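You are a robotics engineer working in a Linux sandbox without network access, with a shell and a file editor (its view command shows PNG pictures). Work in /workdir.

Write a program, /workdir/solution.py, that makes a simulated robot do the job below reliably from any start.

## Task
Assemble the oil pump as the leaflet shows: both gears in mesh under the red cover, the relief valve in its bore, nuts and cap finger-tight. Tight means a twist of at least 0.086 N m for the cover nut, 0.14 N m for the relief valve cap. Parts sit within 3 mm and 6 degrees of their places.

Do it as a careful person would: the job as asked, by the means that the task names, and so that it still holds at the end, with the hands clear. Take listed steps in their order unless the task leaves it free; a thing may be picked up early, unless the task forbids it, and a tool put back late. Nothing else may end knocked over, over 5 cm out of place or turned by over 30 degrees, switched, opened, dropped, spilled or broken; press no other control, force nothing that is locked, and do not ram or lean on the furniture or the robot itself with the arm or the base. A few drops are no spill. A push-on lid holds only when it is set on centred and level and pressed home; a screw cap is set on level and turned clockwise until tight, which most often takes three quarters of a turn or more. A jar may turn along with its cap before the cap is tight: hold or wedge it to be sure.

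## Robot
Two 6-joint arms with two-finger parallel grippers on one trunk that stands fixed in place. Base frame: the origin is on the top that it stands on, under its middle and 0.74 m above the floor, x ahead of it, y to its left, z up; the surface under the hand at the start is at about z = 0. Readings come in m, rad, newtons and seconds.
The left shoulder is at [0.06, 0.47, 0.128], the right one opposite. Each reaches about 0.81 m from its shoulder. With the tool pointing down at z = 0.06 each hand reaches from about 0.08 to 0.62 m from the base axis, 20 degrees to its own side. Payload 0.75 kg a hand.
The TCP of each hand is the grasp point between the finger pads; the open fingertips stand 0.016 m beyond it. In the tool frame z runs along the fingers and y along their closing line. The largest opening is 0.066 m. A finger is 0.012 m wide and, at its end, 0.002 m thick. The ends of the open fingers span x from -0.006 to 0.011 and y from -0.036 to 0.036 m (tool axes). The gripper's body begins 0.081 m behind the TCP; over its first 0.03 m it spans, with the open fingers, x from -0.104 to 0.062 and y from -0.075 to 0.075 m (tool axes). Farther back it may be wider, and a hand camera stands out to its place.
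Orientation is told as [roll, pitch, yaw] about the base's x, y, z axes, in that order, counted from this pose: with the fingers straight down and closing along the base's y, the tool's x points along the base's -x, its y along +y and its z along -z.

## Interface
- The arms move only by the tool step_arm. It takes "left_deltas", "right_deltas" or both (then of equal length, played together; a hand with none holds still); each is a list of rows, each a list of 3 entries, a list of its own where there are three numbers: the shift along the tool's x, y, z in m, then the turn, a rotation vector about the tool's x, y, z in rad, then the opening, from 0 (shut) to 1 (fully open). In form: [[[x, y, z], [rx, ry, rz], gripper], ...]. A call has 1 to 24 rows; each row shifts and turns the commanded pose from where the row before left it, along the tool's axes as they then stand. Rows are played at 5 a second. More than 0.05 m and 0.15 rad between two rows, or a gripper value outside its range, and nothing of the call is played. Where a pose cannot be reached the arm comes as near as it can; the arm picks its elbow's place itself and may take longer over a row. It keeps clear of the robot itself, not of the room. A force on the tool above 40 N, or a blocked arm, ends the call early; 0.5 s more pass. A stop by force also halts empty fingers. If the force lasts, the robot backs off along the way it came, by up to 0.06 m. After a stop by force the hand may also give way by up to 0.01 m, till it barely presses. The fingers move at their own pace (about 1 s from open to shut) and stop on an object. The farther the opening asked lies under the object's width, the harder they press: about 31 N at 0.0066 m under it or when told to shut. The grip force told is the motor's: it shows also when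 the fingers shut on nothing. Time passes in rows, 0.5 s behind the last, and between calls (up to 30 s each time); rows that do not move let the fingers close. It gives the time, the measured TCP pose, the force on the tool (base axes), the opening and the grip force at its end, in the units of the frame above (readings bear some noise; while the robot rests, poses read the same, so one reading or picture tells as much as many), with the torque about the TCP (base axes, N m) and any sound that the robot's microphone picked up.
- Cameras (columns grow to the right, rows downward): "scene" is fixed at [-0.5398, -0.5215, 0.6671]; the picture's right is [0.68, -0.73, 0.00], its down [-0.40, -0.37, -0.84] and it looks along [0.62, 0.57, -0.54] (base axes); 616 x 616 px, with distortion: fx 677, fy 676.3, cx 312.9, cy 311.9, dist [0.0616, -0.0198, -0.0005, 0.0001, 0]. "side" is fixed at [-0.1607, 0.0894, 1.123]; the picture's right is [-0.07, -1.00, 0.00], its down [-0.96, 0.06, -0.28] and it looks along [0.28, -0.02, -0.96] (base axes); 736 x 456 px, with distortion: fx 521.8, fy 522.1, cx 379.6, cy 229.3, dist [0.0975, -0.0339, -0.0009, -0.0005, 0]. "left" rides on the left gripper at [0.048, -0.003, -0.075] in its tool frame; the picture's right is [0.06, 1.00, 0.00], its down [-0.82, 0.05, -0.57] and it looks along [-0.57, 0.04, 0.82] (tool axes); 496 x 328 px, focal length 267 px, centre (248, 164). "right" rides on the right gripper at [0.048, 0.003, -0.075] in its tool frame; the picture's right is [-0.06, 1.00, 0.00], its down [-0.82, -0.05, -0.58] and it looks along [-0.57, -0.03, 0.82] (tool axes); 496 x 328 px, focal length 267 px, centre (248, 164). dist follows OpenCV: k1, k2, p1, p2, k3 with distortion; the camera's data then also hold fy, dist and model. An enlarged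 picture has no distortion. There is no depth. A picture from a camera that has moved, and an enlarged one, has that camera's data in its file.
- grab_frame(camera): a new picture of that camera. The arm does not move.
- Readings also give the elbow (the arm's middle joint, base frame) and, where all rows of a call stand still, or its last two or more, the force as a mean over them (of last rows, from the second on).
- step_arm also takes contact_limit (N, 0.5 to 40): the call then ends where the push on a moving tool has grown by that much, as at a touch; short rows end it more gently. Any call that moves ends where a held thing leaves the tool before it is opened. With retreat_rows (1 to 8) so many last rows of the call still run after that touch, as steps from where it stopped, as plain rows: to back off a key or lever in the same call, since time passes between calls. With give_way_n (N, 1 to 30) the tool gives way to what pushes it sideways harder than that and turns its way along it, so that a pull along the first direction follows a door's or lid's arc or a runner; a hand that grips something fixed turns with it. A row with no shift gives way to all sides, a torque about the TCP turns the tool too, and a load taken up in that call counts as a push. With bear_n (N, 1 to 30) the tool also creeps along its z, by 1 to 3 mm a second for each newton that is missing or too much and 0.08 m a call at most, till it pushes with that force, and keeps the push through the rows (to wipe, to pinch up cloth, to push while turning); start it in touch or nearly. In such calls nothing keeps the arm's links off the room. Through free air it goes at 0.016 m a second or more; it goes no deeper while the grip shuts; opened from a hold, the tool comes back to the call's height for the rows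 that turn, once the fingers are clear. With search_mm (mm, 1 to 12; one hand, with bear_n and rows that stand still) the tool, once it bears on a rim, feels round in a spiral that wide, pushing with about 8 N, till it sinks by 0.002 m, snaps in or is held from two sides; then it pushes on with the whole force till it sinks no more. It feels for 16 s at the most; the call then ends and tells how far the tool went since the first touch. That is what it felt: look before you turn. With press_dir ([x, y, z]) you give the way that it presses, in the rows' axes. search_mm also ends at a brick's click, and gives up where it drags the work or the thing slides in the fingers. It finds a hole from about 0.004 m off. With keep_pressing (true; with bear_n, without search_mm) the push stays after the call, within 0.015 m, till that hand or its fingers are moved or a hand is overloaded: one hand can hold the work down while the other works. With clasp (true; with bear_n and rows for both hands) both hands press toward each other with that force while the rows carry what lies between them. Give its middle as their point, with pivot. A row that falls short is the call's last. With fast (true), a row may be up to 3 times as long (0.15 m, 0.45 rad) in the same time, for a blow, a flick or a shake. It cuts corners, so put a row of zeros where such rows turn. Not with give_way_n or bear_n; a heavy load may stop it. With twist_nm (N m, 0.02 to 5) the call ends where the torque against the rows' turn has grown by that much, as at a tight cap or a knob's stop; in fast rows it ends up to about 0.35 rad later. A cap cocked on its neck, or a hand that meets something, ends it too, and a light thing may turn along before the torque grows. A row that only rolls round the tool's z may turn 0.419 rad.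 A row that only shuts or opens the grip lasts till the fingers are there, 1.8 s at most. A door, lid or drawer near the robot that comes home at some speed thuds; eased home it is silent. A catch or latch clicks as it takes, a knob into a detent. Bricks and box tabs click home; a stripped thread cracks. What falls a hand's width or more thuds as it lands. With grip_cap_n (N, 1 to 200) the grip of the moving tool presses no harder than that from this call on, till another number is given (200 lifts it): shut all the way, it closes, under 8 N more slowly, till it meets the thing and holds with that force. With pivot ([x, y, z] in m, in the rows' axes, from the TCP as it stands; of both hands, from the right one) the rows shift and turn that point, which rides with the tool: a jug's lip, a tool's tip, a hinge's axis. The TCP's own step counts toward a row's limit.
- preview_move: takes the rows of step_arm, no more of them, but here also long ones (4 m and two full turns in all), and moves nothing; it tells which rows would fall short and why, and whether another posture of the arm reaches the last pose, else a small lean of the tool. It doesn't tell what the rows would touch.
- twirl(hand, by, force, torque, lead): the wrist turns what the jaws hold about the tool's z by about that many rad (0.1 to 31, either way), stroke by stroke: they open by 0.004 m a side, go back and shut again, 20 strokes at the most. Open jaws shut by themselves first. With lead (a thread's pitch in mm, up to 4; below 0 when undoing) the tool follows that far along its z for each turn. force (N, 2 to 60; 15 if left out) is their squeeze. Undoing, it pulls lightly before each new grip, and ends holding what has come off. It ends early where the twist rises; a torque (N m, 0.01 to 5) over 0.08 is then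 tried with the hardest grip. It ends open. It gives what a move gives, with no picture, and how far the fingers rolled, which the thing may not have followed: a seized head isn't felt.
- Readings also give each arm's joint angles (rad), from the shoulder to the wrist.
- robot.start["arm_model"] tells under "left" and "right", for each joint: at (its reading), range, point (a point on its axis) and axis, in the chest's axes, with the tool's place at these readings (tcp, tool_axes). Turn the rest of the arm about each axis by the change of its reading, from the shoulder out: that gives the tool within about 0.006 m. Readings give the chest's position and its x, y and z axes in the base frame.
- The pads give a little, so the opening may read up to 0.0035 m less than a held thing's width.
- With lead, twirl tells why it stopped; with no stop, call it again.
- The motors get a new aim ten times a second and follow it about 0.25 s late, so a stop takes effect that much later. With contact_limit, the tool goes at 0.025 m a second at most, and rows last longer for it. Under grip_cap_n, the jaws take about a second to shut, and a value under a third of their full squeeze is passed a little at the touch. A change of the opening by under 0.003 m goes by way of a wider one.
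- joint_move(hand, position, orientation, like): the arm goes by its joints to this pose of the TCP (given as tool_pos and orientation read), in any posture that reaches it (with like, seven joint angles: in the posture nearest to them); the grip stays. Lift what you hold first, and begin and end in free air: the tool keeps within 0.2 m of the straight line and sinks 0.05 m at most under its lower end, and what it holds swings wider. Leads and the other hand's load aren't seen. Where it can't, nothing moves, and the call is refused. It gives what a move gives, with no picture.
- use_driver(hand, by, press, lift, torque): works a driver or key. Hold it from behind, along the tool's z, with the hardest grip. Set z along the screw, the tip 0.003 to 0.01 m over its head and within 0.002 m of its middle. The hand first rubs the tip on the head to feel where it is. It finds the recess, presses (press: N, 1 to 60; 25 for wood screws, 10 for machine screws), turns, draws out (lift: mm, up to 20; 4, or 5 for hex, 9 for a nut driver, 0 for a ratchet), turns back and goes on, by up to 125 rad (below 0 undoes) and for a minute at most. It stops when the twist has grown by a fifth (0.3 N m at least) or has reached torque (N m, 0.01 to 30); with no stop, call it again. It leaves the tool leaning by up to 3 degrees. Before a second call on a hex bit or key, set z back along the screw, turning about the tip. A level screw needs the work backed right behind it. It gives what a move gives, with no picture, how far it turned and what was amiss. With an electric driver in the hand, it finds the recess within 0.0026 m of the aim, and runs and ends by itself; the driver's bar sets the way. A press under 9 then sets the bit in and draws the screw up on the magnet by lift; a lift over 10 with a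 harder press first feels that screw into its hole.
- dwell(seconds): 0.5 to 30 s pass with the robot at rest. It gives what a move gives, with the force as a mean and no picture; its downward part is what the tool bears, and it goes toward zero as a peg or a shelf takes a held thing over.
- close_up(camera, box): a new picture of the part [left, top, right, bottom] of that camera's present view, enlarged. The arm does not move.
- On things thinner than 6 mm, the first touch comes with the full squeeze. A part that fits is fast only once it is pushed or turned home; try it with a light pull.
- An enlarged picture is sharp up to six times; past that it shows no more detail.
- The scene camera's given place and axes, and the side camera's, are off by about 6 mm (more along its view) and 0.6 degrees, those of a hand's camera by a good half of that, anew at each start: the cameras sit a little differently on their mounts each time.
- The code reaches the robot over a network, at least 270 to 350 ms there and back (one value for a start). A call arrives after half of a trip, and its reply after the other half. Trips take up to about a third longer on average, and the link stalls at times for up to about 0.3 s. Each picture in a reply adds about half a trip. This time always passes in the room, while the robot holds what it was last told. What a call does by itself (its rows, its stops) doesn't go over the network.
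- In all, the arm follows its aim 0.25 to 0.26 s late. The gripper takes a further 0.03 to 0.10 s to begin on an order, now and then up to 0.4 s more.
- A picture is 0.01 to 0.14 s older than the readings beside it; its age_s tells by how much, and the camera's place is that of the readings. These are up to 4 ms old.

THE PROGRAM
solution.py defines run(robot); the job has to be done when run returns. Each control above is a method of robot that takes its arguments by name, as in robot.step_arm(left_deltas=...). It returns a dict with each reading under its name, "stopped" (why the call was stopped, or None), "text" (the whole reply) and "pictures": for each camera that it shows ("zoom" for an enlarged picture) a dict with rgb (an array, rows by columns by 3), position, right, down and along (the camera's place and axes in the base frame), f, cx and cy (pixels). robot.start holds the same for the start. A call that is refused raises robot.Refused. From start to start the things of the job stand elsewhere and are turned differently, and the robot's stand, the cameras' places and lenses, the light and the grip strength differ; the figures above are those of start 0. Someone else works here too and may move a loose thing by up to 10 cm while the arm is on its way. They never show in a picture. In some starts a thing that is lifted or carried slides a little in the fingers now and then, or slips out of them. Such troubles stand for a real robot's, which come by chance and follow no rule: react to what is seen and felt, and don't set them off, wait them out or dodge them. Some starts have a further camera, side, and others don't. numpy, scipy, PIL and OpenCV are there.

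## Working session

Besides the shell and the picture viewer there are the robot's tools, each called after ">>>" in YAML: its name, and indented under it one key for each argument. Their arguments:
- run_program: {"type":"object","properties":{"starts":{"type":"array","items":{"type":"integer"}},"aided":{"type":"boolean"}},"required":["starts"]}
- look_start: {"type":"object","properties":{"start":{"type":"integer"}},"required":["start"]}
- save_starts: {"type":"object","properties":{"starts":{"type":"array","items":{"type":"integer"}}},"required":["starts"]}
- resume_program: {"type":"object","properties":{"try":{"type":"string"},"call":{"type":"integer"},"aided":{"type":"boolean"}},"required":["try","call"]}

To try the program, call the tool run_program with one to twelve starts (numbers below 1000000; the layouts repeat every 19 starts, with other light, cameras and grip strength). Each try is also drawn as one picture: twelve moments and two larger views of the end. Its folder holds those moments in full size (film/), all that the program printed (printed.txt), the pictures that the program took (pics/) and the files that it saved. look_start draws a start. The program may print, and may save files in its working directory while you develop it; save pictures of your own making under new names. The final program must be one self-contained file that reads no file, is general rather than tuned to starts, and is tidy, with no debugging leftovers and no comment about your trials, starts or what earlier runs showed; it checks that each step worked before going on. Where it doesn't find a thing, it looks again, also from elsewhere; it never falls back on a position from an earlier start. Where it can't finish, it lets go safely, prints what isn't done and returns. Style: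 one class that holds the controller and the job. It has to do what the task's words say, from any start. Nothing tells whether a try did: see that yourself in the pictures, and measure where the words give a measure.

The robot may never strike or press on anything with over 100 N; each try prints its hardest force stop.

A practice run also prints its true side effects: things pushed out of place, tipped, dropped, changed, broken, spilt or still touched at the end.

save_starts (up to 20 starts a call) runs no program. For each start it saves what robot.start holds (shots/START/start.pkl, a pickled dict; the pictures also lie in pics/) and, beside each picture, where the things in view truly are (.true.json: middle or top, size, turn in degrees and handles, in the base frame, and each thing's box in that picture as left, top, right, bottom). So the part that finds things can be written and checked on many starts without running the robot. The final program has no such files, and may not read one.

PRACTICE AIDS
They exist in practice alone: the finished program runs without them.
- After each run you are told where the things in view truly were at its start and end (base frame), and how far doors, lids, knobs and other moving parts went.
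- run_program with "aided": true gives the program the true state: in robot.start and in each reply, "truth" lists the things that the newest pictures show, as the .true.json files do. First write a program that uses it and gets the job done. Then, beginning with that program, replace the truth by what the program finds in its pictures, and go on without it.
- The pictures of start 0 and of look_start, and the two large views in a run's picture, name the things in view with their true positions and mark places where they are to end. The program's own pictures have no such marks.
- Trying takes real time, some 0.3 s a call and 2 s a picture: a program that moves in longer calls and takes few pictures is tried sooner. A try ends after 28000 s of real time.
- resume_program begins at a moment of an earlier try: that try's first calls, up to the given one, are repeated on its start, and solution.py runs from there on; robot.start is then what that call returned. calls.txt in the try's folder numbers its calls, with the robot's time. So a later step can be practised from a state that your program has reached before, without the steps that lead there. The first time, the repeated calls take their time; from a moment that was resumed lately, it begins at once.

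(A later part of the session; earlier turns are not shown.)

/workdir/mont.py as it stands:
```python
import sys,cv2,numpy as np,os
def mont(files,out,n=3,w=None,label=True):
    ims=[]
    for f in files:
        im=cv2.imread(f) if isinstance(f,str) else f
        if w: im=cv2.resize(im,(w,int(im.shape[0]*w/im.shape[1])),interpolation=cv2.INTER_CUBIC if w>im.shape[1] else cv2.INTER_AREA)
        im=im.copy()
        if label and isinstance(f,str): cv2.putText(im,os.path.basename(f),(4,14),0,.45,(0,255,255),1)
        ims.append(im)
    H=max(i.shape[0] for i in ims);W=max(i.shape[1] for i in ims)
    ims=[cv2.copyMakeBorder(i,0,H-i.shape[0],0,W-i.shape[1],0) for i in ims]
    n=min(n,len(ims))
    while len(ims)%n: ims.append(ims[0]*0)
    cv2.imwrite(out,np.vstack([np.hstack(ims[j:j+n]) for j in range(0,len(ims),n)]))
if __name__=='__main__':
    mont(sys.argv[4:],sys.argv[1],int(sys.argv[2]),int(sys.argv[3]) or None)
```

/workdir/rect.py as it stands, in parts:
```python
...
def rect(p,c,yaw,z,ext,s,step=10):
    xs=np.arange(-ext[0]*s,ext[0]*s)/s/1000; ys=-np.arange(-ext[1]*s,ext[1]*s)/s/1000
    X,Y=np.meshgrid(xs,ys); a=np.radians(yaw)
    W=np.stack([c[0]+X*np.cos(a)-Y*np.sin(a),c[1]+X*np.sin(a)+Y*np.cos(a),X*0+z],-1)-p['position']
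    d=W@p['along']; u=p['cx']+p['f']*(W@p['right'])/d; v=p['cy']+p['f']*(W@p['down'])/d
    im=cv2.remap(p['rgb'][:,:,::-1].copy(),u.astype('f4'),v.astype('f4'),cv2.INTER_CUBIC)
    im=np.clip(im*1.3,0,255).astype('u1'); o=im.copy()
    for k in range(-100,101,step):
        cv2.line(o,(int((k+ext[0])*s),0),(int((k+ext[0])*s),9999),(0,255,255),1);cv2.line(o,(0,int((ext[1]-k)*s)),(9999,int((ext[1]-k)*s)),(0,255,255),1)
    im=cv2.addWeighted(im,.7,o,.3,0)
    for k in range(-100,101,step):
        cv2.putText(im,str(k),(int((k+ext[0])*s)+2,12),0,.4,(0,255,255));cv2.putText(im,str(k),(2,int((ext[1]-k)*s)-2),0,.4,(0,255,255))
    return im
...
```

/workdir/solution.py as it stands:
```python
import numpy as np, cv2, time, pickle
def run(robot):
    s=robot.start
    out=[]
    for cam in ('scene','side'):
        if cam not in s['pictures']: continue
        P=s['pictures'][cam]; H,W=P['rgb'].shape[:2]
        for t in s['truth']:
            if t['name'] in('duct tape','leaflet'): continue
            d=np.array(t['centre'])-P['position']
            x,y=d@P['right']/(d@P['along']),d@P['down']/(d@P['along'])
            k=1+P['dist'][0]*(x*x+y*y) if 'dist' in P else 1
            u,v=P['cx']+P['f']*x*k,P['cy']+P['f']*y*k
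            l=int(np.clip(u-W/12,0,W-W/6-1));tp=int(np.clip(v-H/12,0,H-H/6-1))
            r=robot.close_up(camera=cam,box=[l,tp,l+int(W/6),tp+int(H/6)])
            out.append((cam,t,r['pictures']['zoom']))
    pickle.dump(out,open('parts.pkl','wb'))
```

View /workdir/tmp/a.jpg

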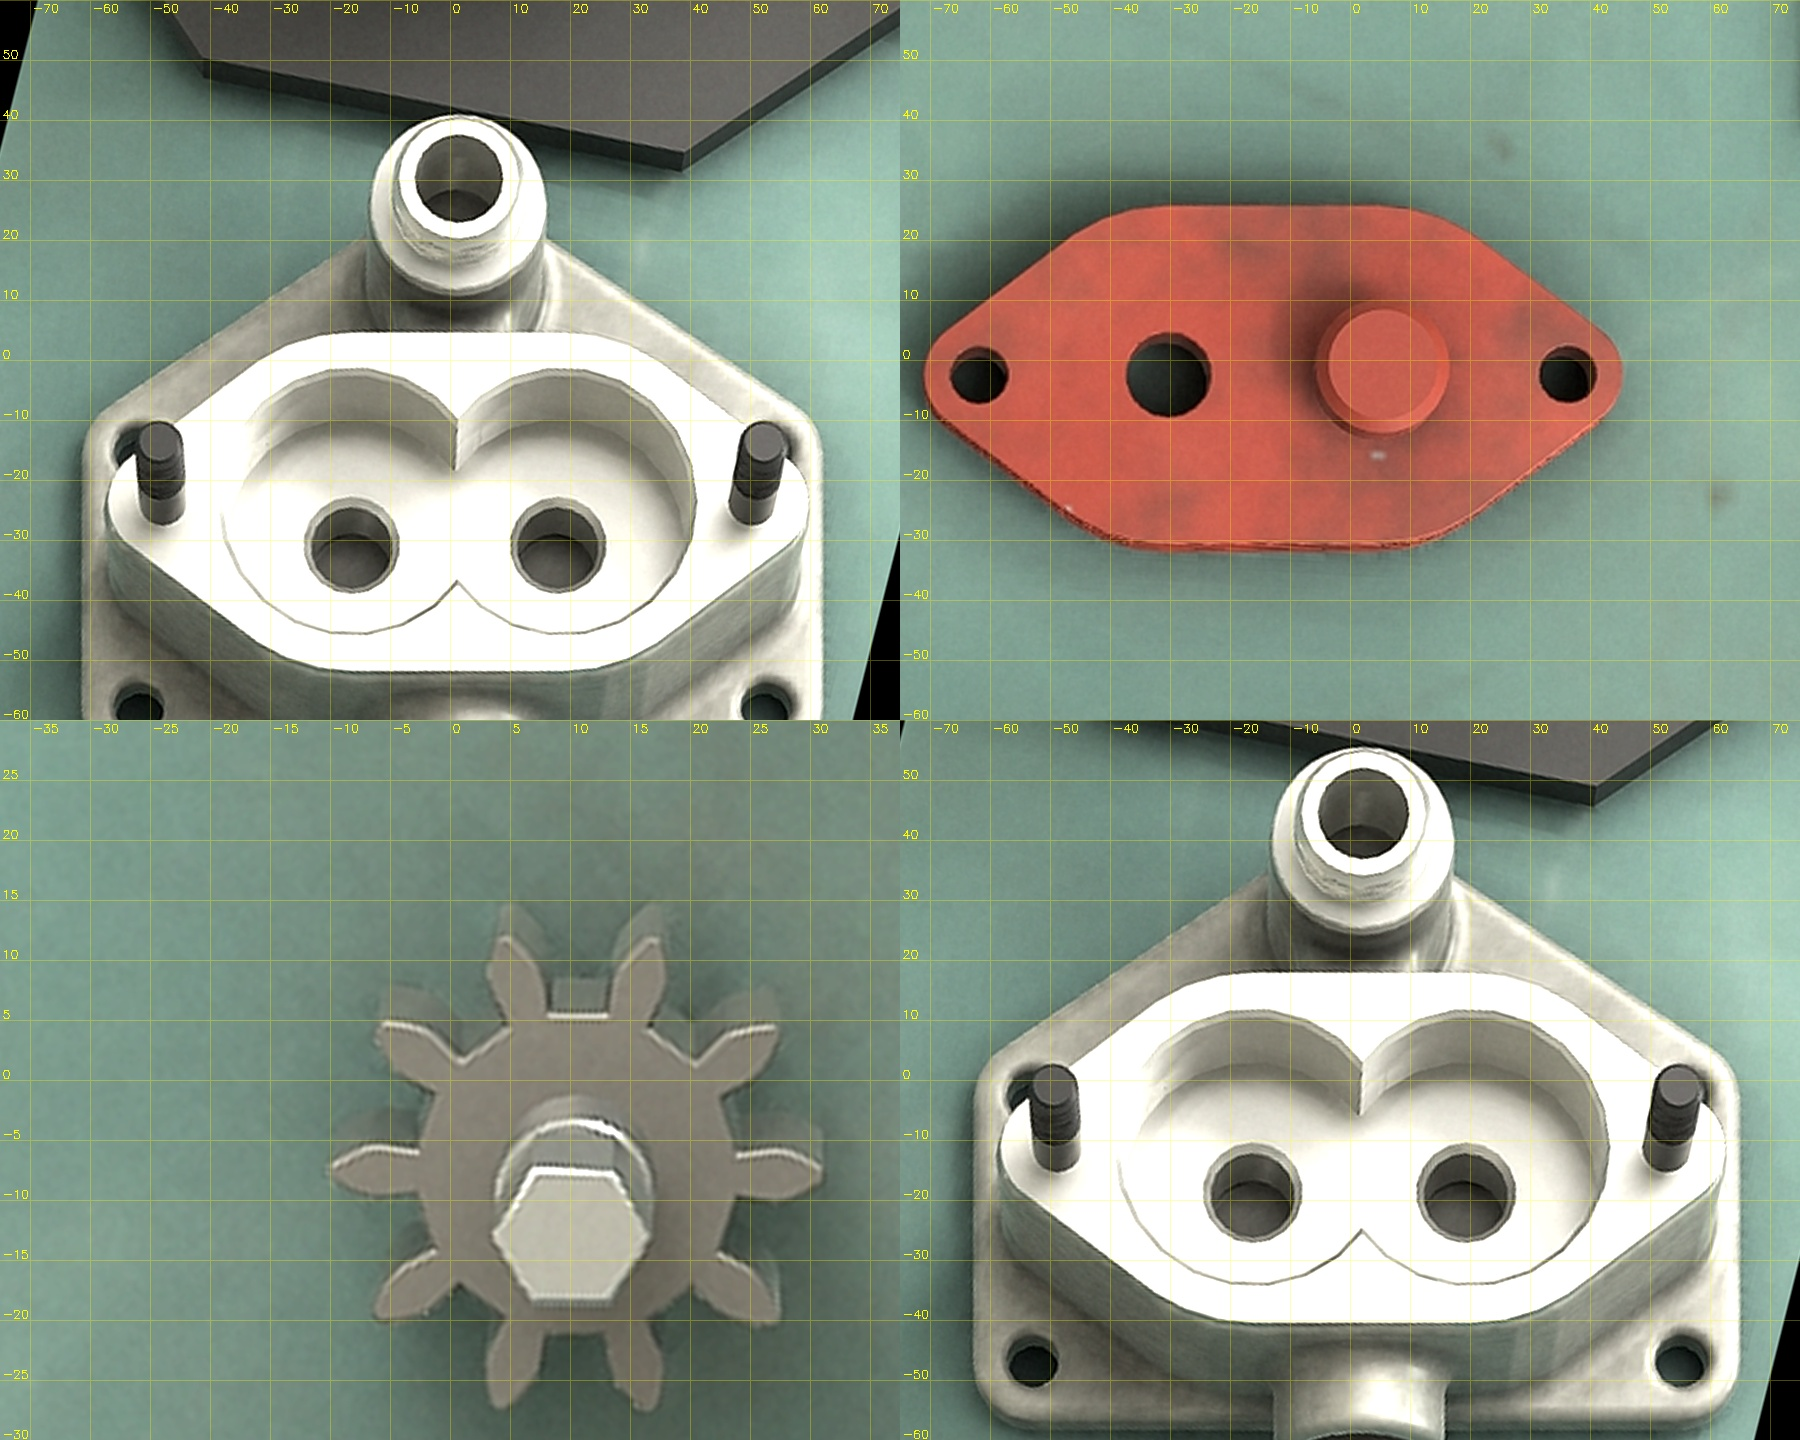

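```bash
mkdir -p /workdir/src; cd /workdir; cat > src/a_geom.py <<'EOF'
"""Assemble the oil pump: gears, cover, nuts, relief plunger, spring and cap.

Lengths are in millimetres and angles in radians; a pose is a 4x4 matrix. The
readings of the arms are too coarse for these fits, so every grasp and every
insertion is steered by matching edge models of the parts to camera pictures.
"""
import itertools

import cv2
import numpy as np
from scipy.optimize import least_squares
from scipy.spatial import ConvexHull
from scipy.spatial.transform import Rotation

DEG = np.pi / 180
EX, EY, EZ = np.eye(3)


# ------------------------------------------------------------------ geometry

def rot(vector):
    """Rotation matrix of a rotation vector."""
    return cv2.Rodrigues(np.asarray(vector, float))[0]


def rotvec(matrix):
    return Rotation.from_matrix(matrix[:3, :3]).as_rotvec()


def pose(position=(0, 0, 0), rotation=None):
    T = np.eye(4)
    T[:3, 3] = position
    if rotation is not None:
        T[:3, :3] = rotation
    return T


def upright(x, y, z=0.0, yaw=0.0):
    return pose((x, y, z), rot(EZ * yaw))


def inv(T):
    return pose(-T[:3, :3].T @ T[:3, 3], T[:3, :3].T)


def apply(T, points):
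    return np.asarray(points, float) @ T[:3, :3].T + T[:3, 3]


def unit(v):
    return v / np.maximum(np.linalg.norm(v, axis=-1, keepdims=True), 1e-9)


def nudged(T, step):
    """T shifted by step[:3] and turned about its own origin by step[3:]."""
    return pose(T[:3, 3] + step[:3], rot(step[3:]) @ T[:3, :3])


def between(A, B):
    """The step that nudges pose A into pose B."""
    return np.r_[B[:3, 3] - A[:3, 3], rotvec(B[:3, :3] @ A[:3, :3].T)]


def raised(T, height):
    return pose(EZ * height) @ T


def yaw_of(T):
    return np.arctan2(T[1, 0], T[0, 0])


def tilt_of(T):
    return np.arccos(np.clip(T[2, 2], -1, 1))


def wrap(angle, period=2 * np.pi):
    return (angle + period / 2) % period - period / 2


def apart(A, B):
    """Horizontal distance between the origins of two poses."""
    return np.linalg.norm(A[:2, 3] - B[:2, 3])


EOF
cat > src/b_shapes.py <<'EOF'
# -------------------------------------------------------------------- shapes

def ring(radius, x=0.0, y=0.0, corners=48):
    a = np.arange(corners) * 2 * np.pi / corners
    return np.c_[x + radius * np.cos(a), y + radius * np.sin(a)]


def hexagon(across_flats):
    return ring(across_flats / np.sqrt(3), corners=6)


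def hull(*outlines):
    points = np.vstack(outlines)
    return points[ConvexHull(points).vertices]


class Shape:
    """A part as its edges, for matching, and as a height map, for what it hides.

    An edge sample is a point, a tangent and a radius. With a radius it stands for
    the outline of a round rod about that point, which depends on the viewpoint.
    """
    CELL = 0.25

    def __init__(self, colour, reach, period, spacing):
        self.colour = colour
        self.reach = reach        # radius of a cylinder about z that holds the part
        self.period = period      # turn about z after which it looks the same; 0 if round
        self.spacing = spacing
        self.edges = np.zeros((0, 7))
        cells = int(2 * (reach + 1) / self.CELL)
        self.low = np.full((cells, cells), np.inf, np.float32)
        self.high = np.full((cells, cells), -np.inf, np.float32)
        self.height = 0.0

    def line(self, start, end, radius=0.0):
        self.path(np.array([start, end], float), radius)

    def path(self, corners, radius=0.0, keep=None):
        steps = np.diff(corners, axis=0)
        run = np.r_[0, np.cumsum(np.linalg.norm(steps, axis=1))]
        count = max(2, round(run[-1] / self.spacing))
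        at = (np.arange(count) + 0.5) * run[-1] / count
        leg = np.searchsorted(run, at) - 1
        tangents = unit(steps[leg])
        points = corners[leg] + tangents * (at - run[leg])[:, None]
        rows = np.c_[points, tangents, np.full(count, radius)]
        self.edges = np.vstack([self.edges, rows if keep is None else rows[keep(points)]])

    def loop(self, outline, z, radius=0.0, keep=None):
        closed = np.vstack([outline, outline[:1]])
        self.path(np.c_[closed, np.full(len(closed), z)], radius, keep)

    def uprights(self, corners, z0, z1):
        for x, y in corners:
            self.line((x, y, z0), (x, y, z1))

    def rod(self, radius, z0, z1, x=0.0, y=0.0):
        for side in (radius, -radius):
            self.line((x, y, z0), (x, y, z1), side)

    def cells(self, outline):
        mask = np.zeros(self.low.shape, np.uint8)
        corners = (outline[:, ::-1] + self.reach + 1) / self.CELL - 0.5
        return cv2.fillPoly(mask, [np.round(corners * 16).astype(np.int32)], 1, shift=4)

    def fill(self, outline, z0, z1):
        """Add material, a little undersize so that it does not hide its own edges."""
        mask = cv2.erode(self.cells(outline), np.ones((3, 3), np.uint8)) > 0
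        self.low[mask] = np.minimum(self.low[mask], z0 + 0.2)
        self.high[mask] = np.maximum(self.high[mask], z1 - 0.2)
        self.height = max(self.height, z1)

    def bore(self, outline, floor):
        mask = cv2.dilate(self.cells(outline), np.ones((3, 3), np.uint8)) > 0
        self.high[mask] = np.minimum(self.high[mask], floor - 0.2)

    def contains(self, points):
        index = ((points[..., :2] + self.reach + 1) / self.CELL).astype(np.int32)
        np.clip(index, 0, len(self.low) - 1, out=index)
        cell = index[..., 0] * len(self.low) + index[..., 1]
        return (points[..., 2] > self.low.take(cell)) & (points[..., 2] < self.high.take(cell))

    def hides(self, points, eye):
        """Which points, given in the part's frame, it hides from the eye."""
        ray = unit(eye - points) + 1e-9
        box = np.array([[-self.reach, -self.reach, 0], [self.reach, self.reach, self.height]])
        cuts = (box[:, None] - points) / ray
        near = np.maximum(cuts.min(0).max(1), 0.5)
        far = np.minimum(cuts.max(0).min(1), np.linalg.norm(eye - points, axis=1))
        hidden = far > near
        share = np.linspace(0, 1, 56) ** 1.6
        along = near[hidden, None] + (far - near)[hidden, None] * share
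        probes = points[hidden, None] + ray[hidden, None] * along[..., None]
        hidden[hidden] = self.contains(probes).any(1)
        return hidden


POCKET_X, STUD_X, TOWER_Y = 17.5, 49.0, 50.0
DECK_Z, POCKET_Z, STUD_Z, SHOULDER_Z, TOWER_Z = 45.0, 23.0, 77.0, 46.0, 57.0
TEETH_Z0, TEETH_Z1, COVER_Z = 14.0, 36.0, 16.0
HOUSING = hull(*[ring(r, s * x) for r, x in ((28, POCKET_X), (9, STUD_X)) for s in (1, -1)])


def body_shape():
    s = Shape('grey', 70, 2 * np.pi, 1.6)
    feet = [(x, y) for x in (54, -54) for y in (22, -22)]
    flange = [hull(ring(17 - less, 0, TOWER_Y), *[ring(10 - less, *f) for f in feet])
              for less in (1, 2.5)]
    s.fill(flange[0], 0, 7)
    s.loop(flange[1], 5.0, 2.5)
    s.loop(flange[1], 2.5, 2.5)
    s.fill(HOUSING, 0, DECK_Z)
    s.loop(HOUSING, DECK_Z)
    s.fill(np.array([[-13, -40], [13, -40], [11, TOWER_Y], [-11, TOWER_Y]]), 0, 36)
    for foot in feet:
        s.bore(ring(4.2, *foot), 0)
        s.loop(ring(4.2, *foot), 7.5)
    for side in (1, -1):
        def own_half(points):
            return points[:, 0] * side > 0
        x = side * POCKET_X
        for radius, z, floor in ((22.2, DECK_Z, DECK_Z - 1), (21.2, DECK_Z - 1, POCKET_Z),
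                                 (7.9, POCKET_Z, POCKET_Z - 1), (6.9, POCKET_Z - 1, 8)):
            s.bore(ring(radius, x), floor)
            s.loop(ring(radius, x), z, keep=own_half)
        x = side * STUD_X
        s.fill(ring(3.9, x), 0, STUD_Z - 1)
        s.fill(ring(3, x), 0, STUD_Z)
        s.rod(3.9, DECK_Z, STUD_Z - 2, x)
        s.loop(ring(3.9, x), DECK_Z)
        s.loop(ring(3, x), STUD_Z)
        s.rod(9, 12, DECK_Z, x)
    s.rod(14.5, 12, SHOULDER_Z, 0, TOWER_Y)
    s.rod(10.8, SHOULDER_Z + 1, TOWER_Z - 2, 0, TOWER_Y)
    for radius, z in ((14.3, SHOULDER_Z), (10.8, TOWER_Z - 1.5), (9.8, TOWER_Z)):
        s.fill(ring(radius, 0, TOWER_Y), 0, z)
        s.loop(ring(radius, 0, TOWER_Y), z)
    s.bore(ring(7.3, 0, TOWER_Y), 30)
    s.loop(ring(7.3, 0, TOWER_Y), TOWER_Z)
    return s


def gear_shape(drive):
    s = Shape('grey', 21, np.pi if drive else np.pi / 5, 1.0)
    tooth = np.array([[13.1, -1.55], [16.5, -1.9], [18.5, -1.5], [20.5, -0.45]])
    tooth = np.vstack([tooth, tooth[::-1] * (1, -1)])
    teeth = np.stack([tooth @ rot(EZ * k * np.pi / 5)[:2, :2].T for k in range(10)])
    s.fill(teeth.reshape(-1, 2), TEETH_Z0, TEETH_Z1)
    for z in (TEETH_Z0, TEETH_Z1):
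        s.loop(teeth.reshape(-1, 2), z)
    for x, y in ring(19.8, corners=10):
        s.rod(0.75, TEETH_Z0, TEETH_Z1, x, y)
    s.spacing = 0.5
    s.fill(ring(6.5), 1, 49)
    s.rod(6.5, 1, TEETH_Z0)
    s.rod(6.5, TEETH_Z1, 49)
    for z in (1, TEETH_Z1, 49):
        s.loop(ring(6.5), z)
    if drive:
        s.fill(hexagon(11), 0, 70)
        s.loop(hexagon(11), 69.8)
        s.uprights(hexagon(11), 51, 69)
    else:
        s.fill(ring(5.5), 0, 50)
        s.loop(ring(5.5), 50)
    return s


def cover_shape():
    s = Shape('red', 59, 2 * np.pi, 1.4)
    s.fill(HOUSING, 0, COVER_Z)
    s.loop(HOUSING, 0)
    s.loop(HOUSING, COVER_Z)
    s.spacing = 0.8
    for radius, x in ((4.8, STUD_X), (4.8, -STUD_X), (7, -POCKET_X)):
        s.bore(ring(radius, x), 0)
        s.loop(ring(radius, x), COVER_Z)
    for x in (STUD_X, -STUD_X):
        s.rod(9, 0, COVER_Z, x)
    s.rod(11, COVER_Z, 24.5, POCKET_X)
    for radius, z in ((11, COVER_Z), (11, 24.5), (9.2, 26)):
        s.fill(ring(radius, POCKET_X), 0, z)
        s.loop(ring(radius, POCKET_X), z)
    return s


def nut_shape():
    s = Shape('brass', 10, np.pi / 3, 0.5)
    s.fill(ring(9.5), 0, 2)
    s.fill(hexagon(14), 0, 11)
    s.bore(ring(4.5), 0)
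    s.loop(ring(9.5), 0.3)
    s.loop(ring(9.5), 1.7)
    s.loop(hexagon(14), 2)
    s.loop(hexagon(14), 11)
    s.loop(ring(4.5), 11)
    s.uprights(hexagon(14), 2, 11)
    return s


def plunger_shape():
    s = Shape('grey', 7.5, 0, 0.5)
    for radius, z in ((6.9, 1), (6.9, 13.3), (6.2, 14), (3.4, 14), (3.4, 35), (2.4, 36)):
        s.fill(ring(radius), 1, z)
        s.loop(ring(radius), z)
    s.rod(6.9, 1, 13.3)
    s.rod(3.4, 14, 35)
    return s


def spring_shape():
    s = Shape('blue', 6.5, 0, 0.4)
    s.fill(ring(5.6), 0.8, 27.2)
    s.bore(ring(4.8), 0)
    s.height = 28
    for side in (0.8, -0.8):
        s.loop(ring(5.2), 27.2, side)
    s.loop(ring(5.2), 0.8, 0.8)
    s.rod(5.9, 1, 27)
    return s


def cap_shape():
    s = Shape('black', 16, np.pi / 3, 0.7)
    s.fill(hexagon(27), 0, 22)
    s.loop(hexagon(27), 0)
    s.loop(hexagon(27), 22)
    s.uprights(hexagon(27), 0, 22)
    s.rod(11.5, 22, 31)
    for radius, z in ((11.5, 31), (8.5, 34)):
        s.fill(ring(radius), 0, z)
        s.loop(ring(radius), z)
    return s


SHAPES = {'body': body_shape(), 'drive': gear_shape(True), 'idler': gear_shape(False),
          'cover': cover_shape(), 'nut': nut_shape(), 'plunger': plunger_shape(),
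          'spring': spring_shape(), 'cap': cap_shape()}


EOF
cat > src/c_view.py <<'EOF'
# -------------------------------------------------------------------- vision

def camera_pose(picture):
    axes = np.c_[picture['right'], picture['down'], picture['along']]
    return pose(np.array(picture['position']) * 1000, rot(rotvec(axes)))


class View:
    """An undistorted picture, its camera's pose T, and what may hide things in it."""
    BINS = 12

    def __init__(self, picture, T, blockers=()):
        self.rgb = np.ascontiguousarray(picture['rgb'])
        self.f = picture['f']
        self.centre = np.array([picture['cx'], picture['cy']]) - 0.5
        self.size = np.array(self.rgb.shape[1::-1])
        self.T = T
        self.blockers = list(blockers)
        self.cache = {}

    def project(self, points):
        local = apply(inv(self.T), points)
        return local[..., :2] / np.maximum(local[..., 2:], 1) * self.f + self.centre

    def rays(self, pixels):
        flat = (np.asarray(pixels, float) - self.centre) / self.f
        return unit(np.concatenate([flat, np.ones_like(flat[..., :1])], -1)) @ self.T[:3, :3].T

    def on_plane(self, pixels, z):
        rays = self.rays(pixels)
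        return self.T[:3, 3] + rays * (z - self.T[2, 3]) / np.minimum(rays[..., 2:], -1e-3)

    def scale(self, point):
        """Pixels per millimetre at a point."""
        return self.f / max((point - self.T[:3, 3]) @ self.T[:3, 2], 1)

    def gradients(self, shrink=1.0):
        """Colour gradients along the columns and the rows, on a compressed brightness scale."""
        if shrink not in self.cache:
            image = self.rgb.astype(np.float32)
            if shrink > 1:
                image = cv2.resize(image, None, fx=1 / shrink, fy=1 / shrink,
                                   interpolation=cv2.INTER_AREA)
            image = np.log(cv2.GaussianBlur(image, (0, 0), 1.0 if shrink == 1 else 0.7) + 30) * 100
            image += image - image.mean(2, keepdims=True)
            self.cache[shrink] = [cv2.Sobel(image, -1, *d, scale=1 / 8) for d in ((1, 0), (0, 1))]
        return self.cache[shrink]

    def edge_maps(self, shrink):
        """For each direction of an edge's normal, how well such an edge fits near each pixel."""
        if ('maps', shrink) not in self.cache:
            gx, gy = self.gradients(shrink)
            xx, yy, xy = (gx * gx).mean(2), (gy * gy).mean(2), (gx * gy).mean(2)
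            power, twice = np.hypot(xx - yy, 2 * xy), np.arctan2(2 * xy, xx - yy)
            maps = []
            for k in range(self.BINS):
                fit = power / (power + 3) * np.maximum(np.cos(twice - 2 * np.pi * k / self.BINS), 0) ** 3
                fit = cv2.GaussianBlur(fit.astype(np.float32), (0, 0), 0.8)
                maps.append(fit - 0.5 * cv2.blur(fit, (13, 13)))
            self.cache['maps', shrink] = maps
        return self.cache['maps', shrink]

    def open_to(self, points):
        """Which points lie in the picture and behind none of the blockers."""
        pixels = self.project(points)
        seen = ((pixels > 2) & (pixels < self.size - 3)).all(1)
        for blocker, T in self.blockers:
            back = inv(T)
            seen[seen] = ~blocker.hides(apply(back, points[seen]), apply(back, self.T[:3, 3]))
        return seen

    def outline(self, shape, T):
        """The visible edge samples of a shape at T: indices, points, pixels, normals."""
        eye = apply(inv(T), self.T[:3, 3])
        points, tangents, radii = shape.edges[:, :3], shape.edges[:, 3:6], shape.edges[:, 6:]
        across = np.cross(tangents, unit(eye - points))
        points = points + radii * unit(across)
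        seen = self.open_to(apply(T, points)) & (np.linalg.norm(across, axis=1) > 0.25)
        seen[seen] = ~shape.hides(points[seen], eye)
        placed = apply(T, points[seen])
        pixels = self.project(placed)
        along = unit(self.project(apply(T, points[seen] + 0.05 * tangents[seen])) - pixels)
        return np.flatnonzero(seen), placed, pixels, along[:, ::-1] * (1, -1)

    def edges_near(self, pixels, normals, span, keep=4):
        """Offsets along the normals, and strengths, of the best edges within span pixels."""
        shrink = float(max(1, int(span / 12)))
        steps = np.arange(-np.ceil(span / shrink) - 1, np.ceil(span / shrink) + 2)
        grid = ((pixels[:, None] + 0.5) / shrink - 0.5 + normals[:, None] * steps[:, None])
        gx, gy = (cv2.remap(g, grid.astype(np.float32), None, cv2.INTER_LINEAR)
                  for g in self.gradients(shrink))
        nx, ny = normals[:, 0, None, None], normals[:, 1, None, None]
        level = np.sqrt(((gx * nx + gy * ny) ** 2).mean(2))
        skew = np.sqrt(((gx * ny - gy * nx) ** 2).mean(2))[:, 1:-1]
        before, here, after = level[:, :-2], level[:, 1:-1], level[:, 2:]
        strength = np.where((here > before) & (here >= after), np.maximum(here - 1.2 * skew - 0.3, 0), 0)
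        offset = steps[1:-1] + 0.5 * (after - before) / np.maximum(2 * here - before - after, 1e-6)
        best = np.argsort(-strength, axis=1)[:, :keep]
        strength = np.take_along_axis(strength, best, 1)
        offset = np.where(strength > 0, np.take_along_axis(offset, best, 1), 0)
        return offset * shrink, strength / (strength + 2)

    def slopes(self, points, normals, origin):
        """Pixels that edge samples move along their normals per step of their pose."""
        local = apply(inv(self.T), points)
        by_point = np.c_[normals, -(normals * local[:, :2]).sum(1) / local[:, 2]]
        by_point = (by_point * self.f / local[:, 2:]) @ self.T[:3, :3].T
        return np.c_[by_point, np.cross(points - origin, by_point)]

    def slide(self, shape, T, span, grain):
        """Slide the outline by up to span mm over the picture: best score and pixel shift."""
        scale = self.scale(apply(T, EZ * shape.height / 2))
        shrink = max(1.0, round(scale * grain * 2) / 2)
        _, _, pixels, normals = self.outline(shape, T)
        if len(pixels) < 20:
            return 0.0, np.zeros(2)
        some = slice(None, None, 1 + len(pixels) // 300)
        n = int(span * scale / shrink) + 1
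        key = 'padded', shrink, n
        if key not in self.cache:
            self.cache[key] = [np.pad(m, n + 1) for m in self.edge_maps(shrink)]
        bins = np.round(np.arctan2(normals[some, 1], normals[some, 0]) / np.pi * self.BINS).astype(int)
        total = np.zeros((2 * n + 1, 2 * n + 1), np.float32)
        for (u, v), k in zip(((pixels[some] + 0.5) / shrink).astype(int) + 1, bins):
            total += self.cache[key][k % self.BINS][v:v + 2 * n + 1, u:u + 2 * n + 1]
        _, best, _, at = cv2.minMaxLoc(total)
        return best / len(bins), (np.array(at) - n) * shrink


class Match:
    """A fitted pose, the share of its visible edges that were found, and their number."""

    def __init__(self, T, share=0.0, count=0, information=None):
        self.T, self.share, self.count, self.information = T, share, count, information


def refine(shape, T, views, slack, spans=(2.5, 1.2, 0.6, 0.4), anchor=None):
    """Draw a pose onto the pictures' edges; slack is its leeway about the anchor pose."""
    anchor = T if anchor is None else anchor
    stiffness = np.diag(1 / np.square(slack))
    for span in spans:
        found = []
        for view in views:
            _, points, pixels, normals = view.outline(shape, T)
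            if len(points) >= 10:
                reach = max(span * view.scale(points.mean(0)), 2.5)
                offsets, strengths = view.edges_near(pixels, normals, reach)
                found.append((view.slopes(points, normals, T[:3, 3]) / reach, offsets / reach, strengths))
        if not found:
            return Match(T)
        slopes, offsets, strengths = (np.vstack(column) for column in zip(*found))
        pull, step = between(T, anchor), np.zeros(6)
        for width in (0.7, 0.5, 0.4, 0.3, 0.25, 0.25, 0.25):
            misfit = offsets - (slopes @ step)[:, None]
            weights = strengths * np.exp(-0.5 * (misfit / width) ** 2)
            weights /= (weights.sum(1, keepdims=True) + 0.15) * 8 * width ** 2
            information = slopes.T @ (slopes * weights.sum(1, keepdims=True))
            step = np.linalg.solve(information + stiffness,
                                   slopes.T @ (weights * offsets).sum(1) + stiffness @ pull)
        T = nudged(T, step)
    hits = ((np.abs(misfit) < 0.5) & (strengths > 0.15)).any(1)
    return Match(T, hits.mean(), len(hits), information)


EOF
cat > dev.py <<'EOF'
import glob,pickle,os,sys,json,time
src=''.join(open(f).read() for f in sorted(glob.glob('/workdir/src/[a-y]_*.py')))
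open('/workdir/tmp/lib_all.py','w').write(src)
exec(compile(src,'/workdir/tmp/lib_all.py','exec'))
from mont import mont
np.set_printoptions(precision=2,suppress=True,linewidth=170)
NAMES={'oil pump body':'body','drive gear':'drive','idler gear':'idler','pump cover':'cover','cover nut':'nut','relief plunger':'plunger','relief spring':'spring','relief valve cap':'cap'}
def true_pose(t):
    k=NAMES[t['name']]; c=np.array(t['centre'])*1000
    T=upright(c[0],c[1],t['foot_top_z'][0]*1000,t['yaw']*DEG)
    if k=='body': T=T@pose((0,-13.5,0))
    return T
def draw(view,items,crop=None,out=500,gain=1.0):
    im=np.clip(view.rgb[:,:,::-1]*gain,0,255).astype('u1')
    px=[view.outline(s,T)[2] for s,T in items]
    l,t,r,b=0,0,im.shape[1],im.shape[0]
    if crop and len(px[0]):
        l,t=np.maximum(px[0].min(0)-crop,0).astype(int); r,b=np.minimum(px[0].max(0)+crop,view.size).astype(int)
    k=out/max(r-l,b-t)
    im=cv2.resize(im[t:b,l:r],None,fx=k,fy=k,interpolation=cv2.INTER_CUBIC)
    for p,c in zip(px,[(0,255,0),(255,0,255),(0,255,255),(255,255,0),(0,128,255)]*9):
        for u,v in (p+0.5-(l,t))*k-0.5: cv2.circle(im,(int(round(u*16)),int(round(v*16))),10,c,-1,cv2.LINE_AA,4)
    return im
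def last(start=None):
    return sorted(glob.glob('/workdir/runs/*'+(f'_start{start}' if start is not None else '')))[-1]
EOF
cat > t1.py <<'EOF'
from dev import *
ims=[];out=[]
for f in sorted(glob.glob('runs/*/parts.pkl')):
  for cam,t,p in pickle.load(open(f,'rb')):
    k=NAMES[t['name']]; s=SHAPES[k]; v=View(p,camera_pose(p)); T=true_pose(t)
    if t['tilt']: continue
    t0=time.time()
    sc,sh=v.slide(s,T,22,0.5)
    T[:3,3]=v.on_plane(v.project(T[:3,3])+sh,0)
    m=refine(s,T,[v],[10,10,5,.01,.01,.03])
    print(cam,k,round(sc,2),round(m.share,2),m.count,between(true_pose(t),m.T)*[1,1,1,57,57,57],round(time.time()-t0,2))
    ims.append(draw(v,[(s,m.T)],12,330)); out.append((k,p,v.T,m.T,m.share))
mont(ims[:36],'tmp/a.jpg',6); pickle.dump(out,open('tmp/fits_fixed.pkl','wb'))
EOF
python3 t1.py
```

```text
scene body 0.39 0.64 806 [-1.41 -9.82 -1.11 -0.16  0.06  0.16] 0.06
scene drive 0.28 0.56 911 [ -2.53 -10.89  -6.9   -0.71   0.16  -0.4 ] 0.06
scene idler 0.35 0.72 784 [-1.59 -8.42 -8.46 -0.15 -0.09  0.17] 0.07
scene cover 0.43 0.67 655 [ -3.67 -11.35  -7.01  -0.63   0.25   0.12] 0.05
scene plunger 0.41 0.85 406 [-3.23 -9.59 -5.16  0.48 -0.55 -0.  ] 0.04
scene spring 0.5 0.75 354 [  6.37  -0.37 -10.29  -0.08  -0.35  -0.08] 0.03
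scene nut 0.51 0.83 425 [ 0.49 -5.41 -6.75  0.03 -0.08  0.12] 0.04
scene nut 0.52 0.87 422 [ 0.34 -6.03 -7.35  0.03  0.02 -0.12] 0.04
scene cap 0.48 0.83 463 [ 2.83 -2.61 -8.7  -0.46  0.14  0.02] 0.05
side body 0.57 0.76 1368 [-3.28 10.41  2.99  0.28 -0.04  0.02] 0.07
side drive 0.44 0.83 483 [-2.79 12.14  7.84  0.41  0.15 -0.38] 0.06
side idler 0.42 0.74 788 [-1.91 12.22  5.06  0.19  0.19  0.24] 0.07
side cover 0.59 0.9 630 [-2.9  12.8   4.52 -0.1  -0.32  0.07] 0.06
side plunger 0.42 0.65 281 [-3.07 12.09  1.96  0.09 -0.03 -0.01] 0.06
side spring 0.63 0.97 359 [-3.73 11.77 -0.27  0.32 -0.21  0.04] 0.06
side nut 0.51 0.85 454 [-3.53 12.29  0.68  0.34 -0.15 -0.77] 0.06
side nut 0.5 0.88 432 [-2.43 12.21  1.58  0.57 -0.11  0.2 ] 0.05
side cap 0.45 0.86 381 [-2.64 11.84 -3.56  0.44  0.23 -0.19] 0.05
scene body 0.33 0.66 899 [-15.48 -15.94  -2.23  -0.79   0.59   0.14] 0.06
scene drive 0.41 0.82 868 [-11.67 -14.84 -12.57  -0.36  -0.02  -0.26] 0.05
scene idler 0.17 0.75 760 [-12.11 -16.84 -16.53  -0.26  -0.11  -0.54] 0.07
scene cover 0.31 0.59 695 [-11.83 -16.36 -14.94  -1.01   0.73   0.63] 0.07
scene plunger 0.42 0.82 421 [-15.32 -18.7   -6.52   0.3   -0.53   0.01] 0.04
scene spring 0.58 0.78 350 [ -9.03 -12.16 -12.89  -0.84   0.46   0.01] 0.04
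scene nut 0.53 0.86 428 [ -7.88  -9.99 -14.41  -0.02  -0.14  -0.03] 0.04
scene nut 0.51 0.81 430 [ -9.47 -12.24 -13.81  -0.14  -0.13  -0.03] 0.04
scene cap 0.53 0.89 471 [ -6.37  -9.88 -15.8   -0.57   0.19  -0.08] 0.05
side body 0.5 0.71 1261 [-6.7  -3.4   8.89  0.38  0.67 -0.04] 0.07
side drive 0.44 0.78 844 [-6.38 -4.13  2.46 -0.26 -0.06  0.14] 0.06
side idler 0.33 0.53 778 [-5.56 -3.25 -3.4   0.04 -0.11 -0.02] 0.06
side cover 0.56 0.88 650 [-5.78 -4.08 -1.77 -0.2   0.17  0.09] 0.06
side plunger 0.4 0.68 281 [-5.14 -4.03  0.59 -0.32 -0.08 -0.01] 0.05
side spring 0.6 0.91 352 [-4.1  -4.08 -1.   -0.15 -0.17  0.03] 0.05
side nut 0.37 0.62 399 [-5.07 -4.33 -0.67  0.27 -0.26 -0.16] 0.05
side nut 0.5 0.86 449 [-5.09 -3.32  0.01  0.24 -0.2  -0.23] 0.05
side cap 0.45 0.84 529 [-3.92 -4.28 -3.38 -0.25  0.07 -0.01] 0.05
```

View /workdir/tmp/a.jpg

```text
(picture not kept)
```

```bash
cd /workdir; cat > exp1.py <<'EOF'
import pickle
R0=np.diag([-1.,1,-1])
def rpose(r,h): return pose(np.array(r[h+'_tool_pos'])*1000, Rotation.from_euler('xyz',r[h+'_orientation']).as_matrix()@R0)
def run(robot):
    r=robot.start; truth=r['truth']; rng=np.random.default_rng(1)
    cmd={h:rpose(r,h) for h in ('left','right')}
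    log=[]
    def go(h,T,g=1,step=30):
        A=cmd[h]; rv=rotvec(inv(A)@T); d=T[:3,3]-A[:3,3]
        n=int(max(1,np.ceil(np.linalg.norm(d)/step),np.ceil(np.linalg.norm(rv)/0.14)))
        rows=[[list((A[:3,:3]@rot(rv*i/n)).T@d/n/1000),list(rv/n),g] for i in range(n)]
        if n>24 or 'every row' not in robot.preview_move(**{h+'_deltas':rows})['text']: return None
        r=robot.step_arm(**{h+'_deltas':rows}); cmd[h]=T
        return r
    def shot(h,t,boxes):
        ps=[robot.close_up(camera=h,box=b)['pictures']['zoom'] for b in boxes]
        r=robot.dwell(seconds=.5)
        log.append(dict(h=h,t=t,cmd=cmd[h],r={k:v for k,v in r.items() if k not in('truth','pictures')},pics=ps))
    for h,sy in(('right',-470),('left',470)):
        home=cmd[h].copy()
        for t in truth:
            if t['name'] in('duct tape','leaflet'): continue
            c=np.array(t['centre'])*1000; az=np.arctan2(c[1]-sy,c[0]-60)
            if np.hypot(c[0]-60,c[1]-sy)>540: continue
            body='body' in t['name']
            up=pose((max(c[0],140) if abs(c[1])<150 else c[0],c[1],160),rot(EZ*az)@R0)
            if not go(h,up): print('no',h,t['name']); continue
            n=0
            for i in range(80):
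                tl=.35 if body else .15
                R=rot(np.r_[rng.uniform(-tl,tl,2)*(i%2),0])@rot(EZ*(az+rng.uniform(-1.5,1.5)))@R0
                p=np.r_[c[:2]+rng.uniform(-10,10,2),rng.uniform(125,190) if body else max(t['foot_top_z'][1]*1000+45,75)]
                p[:2]+=R[:2,0]*(25 if body else 10)-R[:2,2]*(p[2]-c[2])
                if not go(h,pose(p,R)): continue
                shot(h,t,[[0,0,496,328],[124,10,372,174]]); n+=1
                if n>=(16 if body else 4): break
            go(h,up)
        go(h,pose((250,sy*.7,220),R0))
        for g in(1,.7,.4,.2,0):
            go(h,cmd[h],g); shot(h,None,[[0,0,496,328],[124,60,372,224]])
        go(h,home)
    pickle.dump((robot.start['arm_model'],log),open('hand.pkl','wb')); print(len(log))
EOF
cat src/a_geom.py exp1.py > solution.py
```

```text
(no output)
```

>>> run_program:
  starts: [0,2]
  aided: true

```text
start 0: the program ran to its end; ended at 443 s after 464 calls; force stops 0; side effects: none; picture: runs/005_start0/film.png
truly, at the start (base frame, m): oil pump body middle [0.149, -0.045, 0.039], turned 102.0 degrees; drive gear middle [0.022, 0.153, 0.035], turned -53.0 degrees; idler gear middle [0.085, 0.231, 0.025], turned 46.0 degrees; pump cover middle [0.136, 0.121, 0.013], turned -46.0 degrees; relief plunger middle [0.048, -0.053, 0.018], turned 72.0 degrees; relief spring middle [0.148, -0.169, 0.014], turned 110.0 degrees; cover nut middle [0.16, -0.221, 0.006], turned 169.0 degrees; cover nut middle [0.317, -0.23, 0.006], turned -13.0 degrees; relief valve cap middle [0.047, -0.245, 0.017], turned 1.0 degrees; duct tape middle [0.5, -0.45, 0.024], turned -78.0 degrees; leaflet middle [0.423, 0.072, 0.133], turned -98.0 degrees
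truly, at the end (base frame, m): oil pump body middle [0.149, -0.045, 0.039], turned 102.0 degrees; drive gear middle [0.022, 0.153, 0.035], turned -53.0 degrees; idler gear middle [0.085, 0.231, 0.025], turned 46.0 degrees; pump cover middle [0.136, 0.121, 0.013], turned -46.0 degrees; relief plunger middle [0.048, -0.053, 0.018], turned 72.0 degrees; relief spring middle [0.148, -0.169, 0.014], turned 110.0 degrees; cover nut middle [0.16, -0.221, 0.006], turned 169.0 degrees; cover nut middle [0.317, -0.23, 0.006], turned -13.0 degrees; relief valve cap middle [0.047, -0.245, 0.017], turned 1.0 degrees; duct tape middle [0.5, -0.45, 0.024], turned -78.0 degrees; leaflet middle [0.423, 0.072, 0.133], turned -98.0 degrees
78

start 2: the program ran to its end; ended at 343 s after 340 calls; force stops 0; side effects: none; picture: runs/005_start2/film.png
truly, at the start (base frame, m): oil pump body middle [0.203, -0.011, 0.039], turned 114.0 degrees; drive gear middle [0.118, -0.195, 0.035], turned -60.0 degrees; idler gear middle [0.182, 0.279, 0.025], turned -37.0 degrees; pump cover middle [0.092, 0.167, 0.013], turned -32.0 degrees; relief plunger middle [0.318, -0.403, 0.018], turned -127.0 degrees; relief spring middle [0.215, -0.137, 0.014], turned 153.0 degrees; cover nut middle [0.05, -0.102, 0.006], turned 62.0 degrees; cover nut middle [0.067, -0.255, 0.006], turned -72.0 degrees; relief valve cap middle [0.274, -0.123, 0.017], turned -3.0 degrees; leaflet middle [0.44, -0.085, 0.133], turned -92.0 degrees; duct tape middle [0.5, -0.45, 0.024], turned -78.0 degrees
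truly, at the end (base frame, m): oil pump body middle [0.203, -0.011, 0.039], turned 114.0 degrees; drive gear middle [0.118, -0.195, 0.035], turned -60.0 degrees; idler gear middle [0.182, 0.279, 0.025], turned -37.0 degrees; pump cover middle [0.092, 0.167, 0.013], turned -32.0 degrees; relief plunger middle [0.318, -0.403, 0.018], turned -127.0 degrees; relief spring middle [0.215, -0.137, 0.014], turned 153.0 degrees; cover nut middle [0.05, -0.102, 0.006], turned 62.0 degrees; cover nut middle [0.067, -0.255, 0.006], turned -72.0 degrees; relief valve cap middle [0.274, -0.123, 0.017], turned -3.0 degrees; leaflet middle [0.44, -0.085, 0.133], turned -92.0 degrees; duct tape middle [0.5, -0.45, 0.024], turned -78.0 degrees
no right oil pump body
58
```

```bash
cd /workdir; du -sh runs/*; df -h . | tail -1
sed -i 's/^DECK_Z, POCKET_Z, STUD_Z, SHOULDER_Z, TOWER_Z = .*/DECK_Z, POCKET_Z, STUD_Z, SHOULDER_Z, TOWER_Z = 47.5, 25.0, 77.0, 48.0, 59.0/; s/^TEETH_Z0, TEETH_Z1, COVER_Z = .*/TEETH_Z0, TEETH_Z1, COVER_Z = 14.0, 36.0, 14.5/' src/b_shapes.py
cat > t2.py <<'EOF'
from dev import *
def swing(view,T,shift):
    c=T[:3,3]; a=view.rays(view.project(c)); b=view.rays(view.project(c)+shift)
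    w=np.cross(a,b); R=rot(unit(w)*np.arcsin(np.linalg.norm(w))); e=view.T[:3,3]
    return pose(e+R@(c-e),R@T[:3,:3])
ims=[];out=[]
for f in sorted(glob.glob('runs/*/hand.pkl')):
  am,log=pickle.load(open(f,'rb'))
  for i,e in enumerate(log):
    t=e['t']
    if t is None: continue
    k=NAMES[t['name']]; s=SHAPES[k]; C=camera_pose(e['pics'][1]); vs=[View(p,C) for p in e['pics']]; T=true_pose(t)
    best=[]
    for dz in(-16,-8,0,8,16):
      for yw in(-.08,-.04,0,.04,.08):
        T1=nudged(T,np.r_[0,0,dz,0,0,yw]); sc,sh=vs[0].slide(s,T1,25,0.9 if k in('body','cover') else .5); best.append((sc,swing(vs[0],T1,sh)))
    best.sort(key=lambda b:-b[0])
    m=max((refine(s,b[1],vs,[10,10,10,.1,.1,.1],(3,2,1.2,.6,.4,.3)) for b in best[:2]),key=lambda m:m.share)
    Ctrue=T@inv(m.T)@C
    if i%6==0: print(e['h'],k,round(best[0][0],2),round(m.share,2),m.count,between(C,Ctrue)*[1,1,1,57,57,57])
    ims.append(draw(vs[1],[(s,m.T)],12,480)); out.append((f,i,k,C,m.T,m.share))
mont(ims[::9][:16],'tmp/a.jpg',4); pickle.dump(out,open('tmp/fits_hand.pkl','wb'))
EOF
python3 t2.py
```

```text
9.3M	runs/002_start0
7.1M	runs/003_start0
31M	runs/004_start1
30M	runs/004_start4
111M	runs/005_start0
81M	runs/005_start2
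/dev/vda        252G  1.7G   80G   3% /
right body 0.35 0.78 1824 [ 8.28 -2.12 -4.28 -2.16 -4.05  4.66]
right body 0.38 0.86 2129 [ 9.91  2.59 -0.76 -2.16 -4.65  4.06]
right body 0.4 0.81 2144 [ 9.31  5.44  0.73 -2.42 -4.62  4.05]
right plunger 0.35 0.83 828 [-0.47  2.76 -0.92 -2.33 -4.7  -2.84]
right nut 0.49 0.83 894 [13.66 -0.28  1.92 -2.97 -2.98  6.38]
right nut 0.5 0.86 860 [ 8.44  8.01  4.63 -4.38 -1.87  6.12]
left body 0.5 0.72 1882 [-3.82  3.03  5.49 -2.93  2.63  0.43]
left body 0.48 0.74 2111 [-0.9   3.06  3.6  -1.98  2.62 -0.02]
left body 0.5 0.7 2297 [-1.61  4.64  2.71 -2.37  2.53 -0.24]
left drive 0.36 0.71 1584 [-4.77  4.11  4.52 -1.3   2.93  1.08]
left cover 0.5 0.81 1189 [-9.18  1.87  4.17 -2.5   2.47  1.21]
left plunger 0.36 0.74 818 [-3.13  2.58  7.07 -1.61  3.63 -5.4 ]
right drive 0.34 0.81 1428 [-1.15  3.29 -0.94 -0.86 -0.6   1.75]
right plunger 0.41 0.84 704 [ 0.53  0.93 -0.15 -1.38  1.05  2.98]
right nut 0.49 0.89 810 [-0.88 -0.34  1.95 -1.01 -0.76  1.27]
right nut 0.49 0.85 860 [-0.38  2.11  1.63 -1.45 -0.27  1.79]
left body 0.52 0.82 2085 [ 7.58  6.29  2.48  1.59 -0.11 -2.09]
left body 0.48 0.78 1434 [ 7.91  4.86  2.73  1.1   0.12 -2.32]
left body 0.48 0.77 1922 [ 9.14  5.71  2.53  1.92 -0.22 -1.75]
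left idler 0.38 0.76 1296 [ 5.32  3.83  3.94  1.73  0.79 -0.92]
```

View /workdir/tmp/a.jpg

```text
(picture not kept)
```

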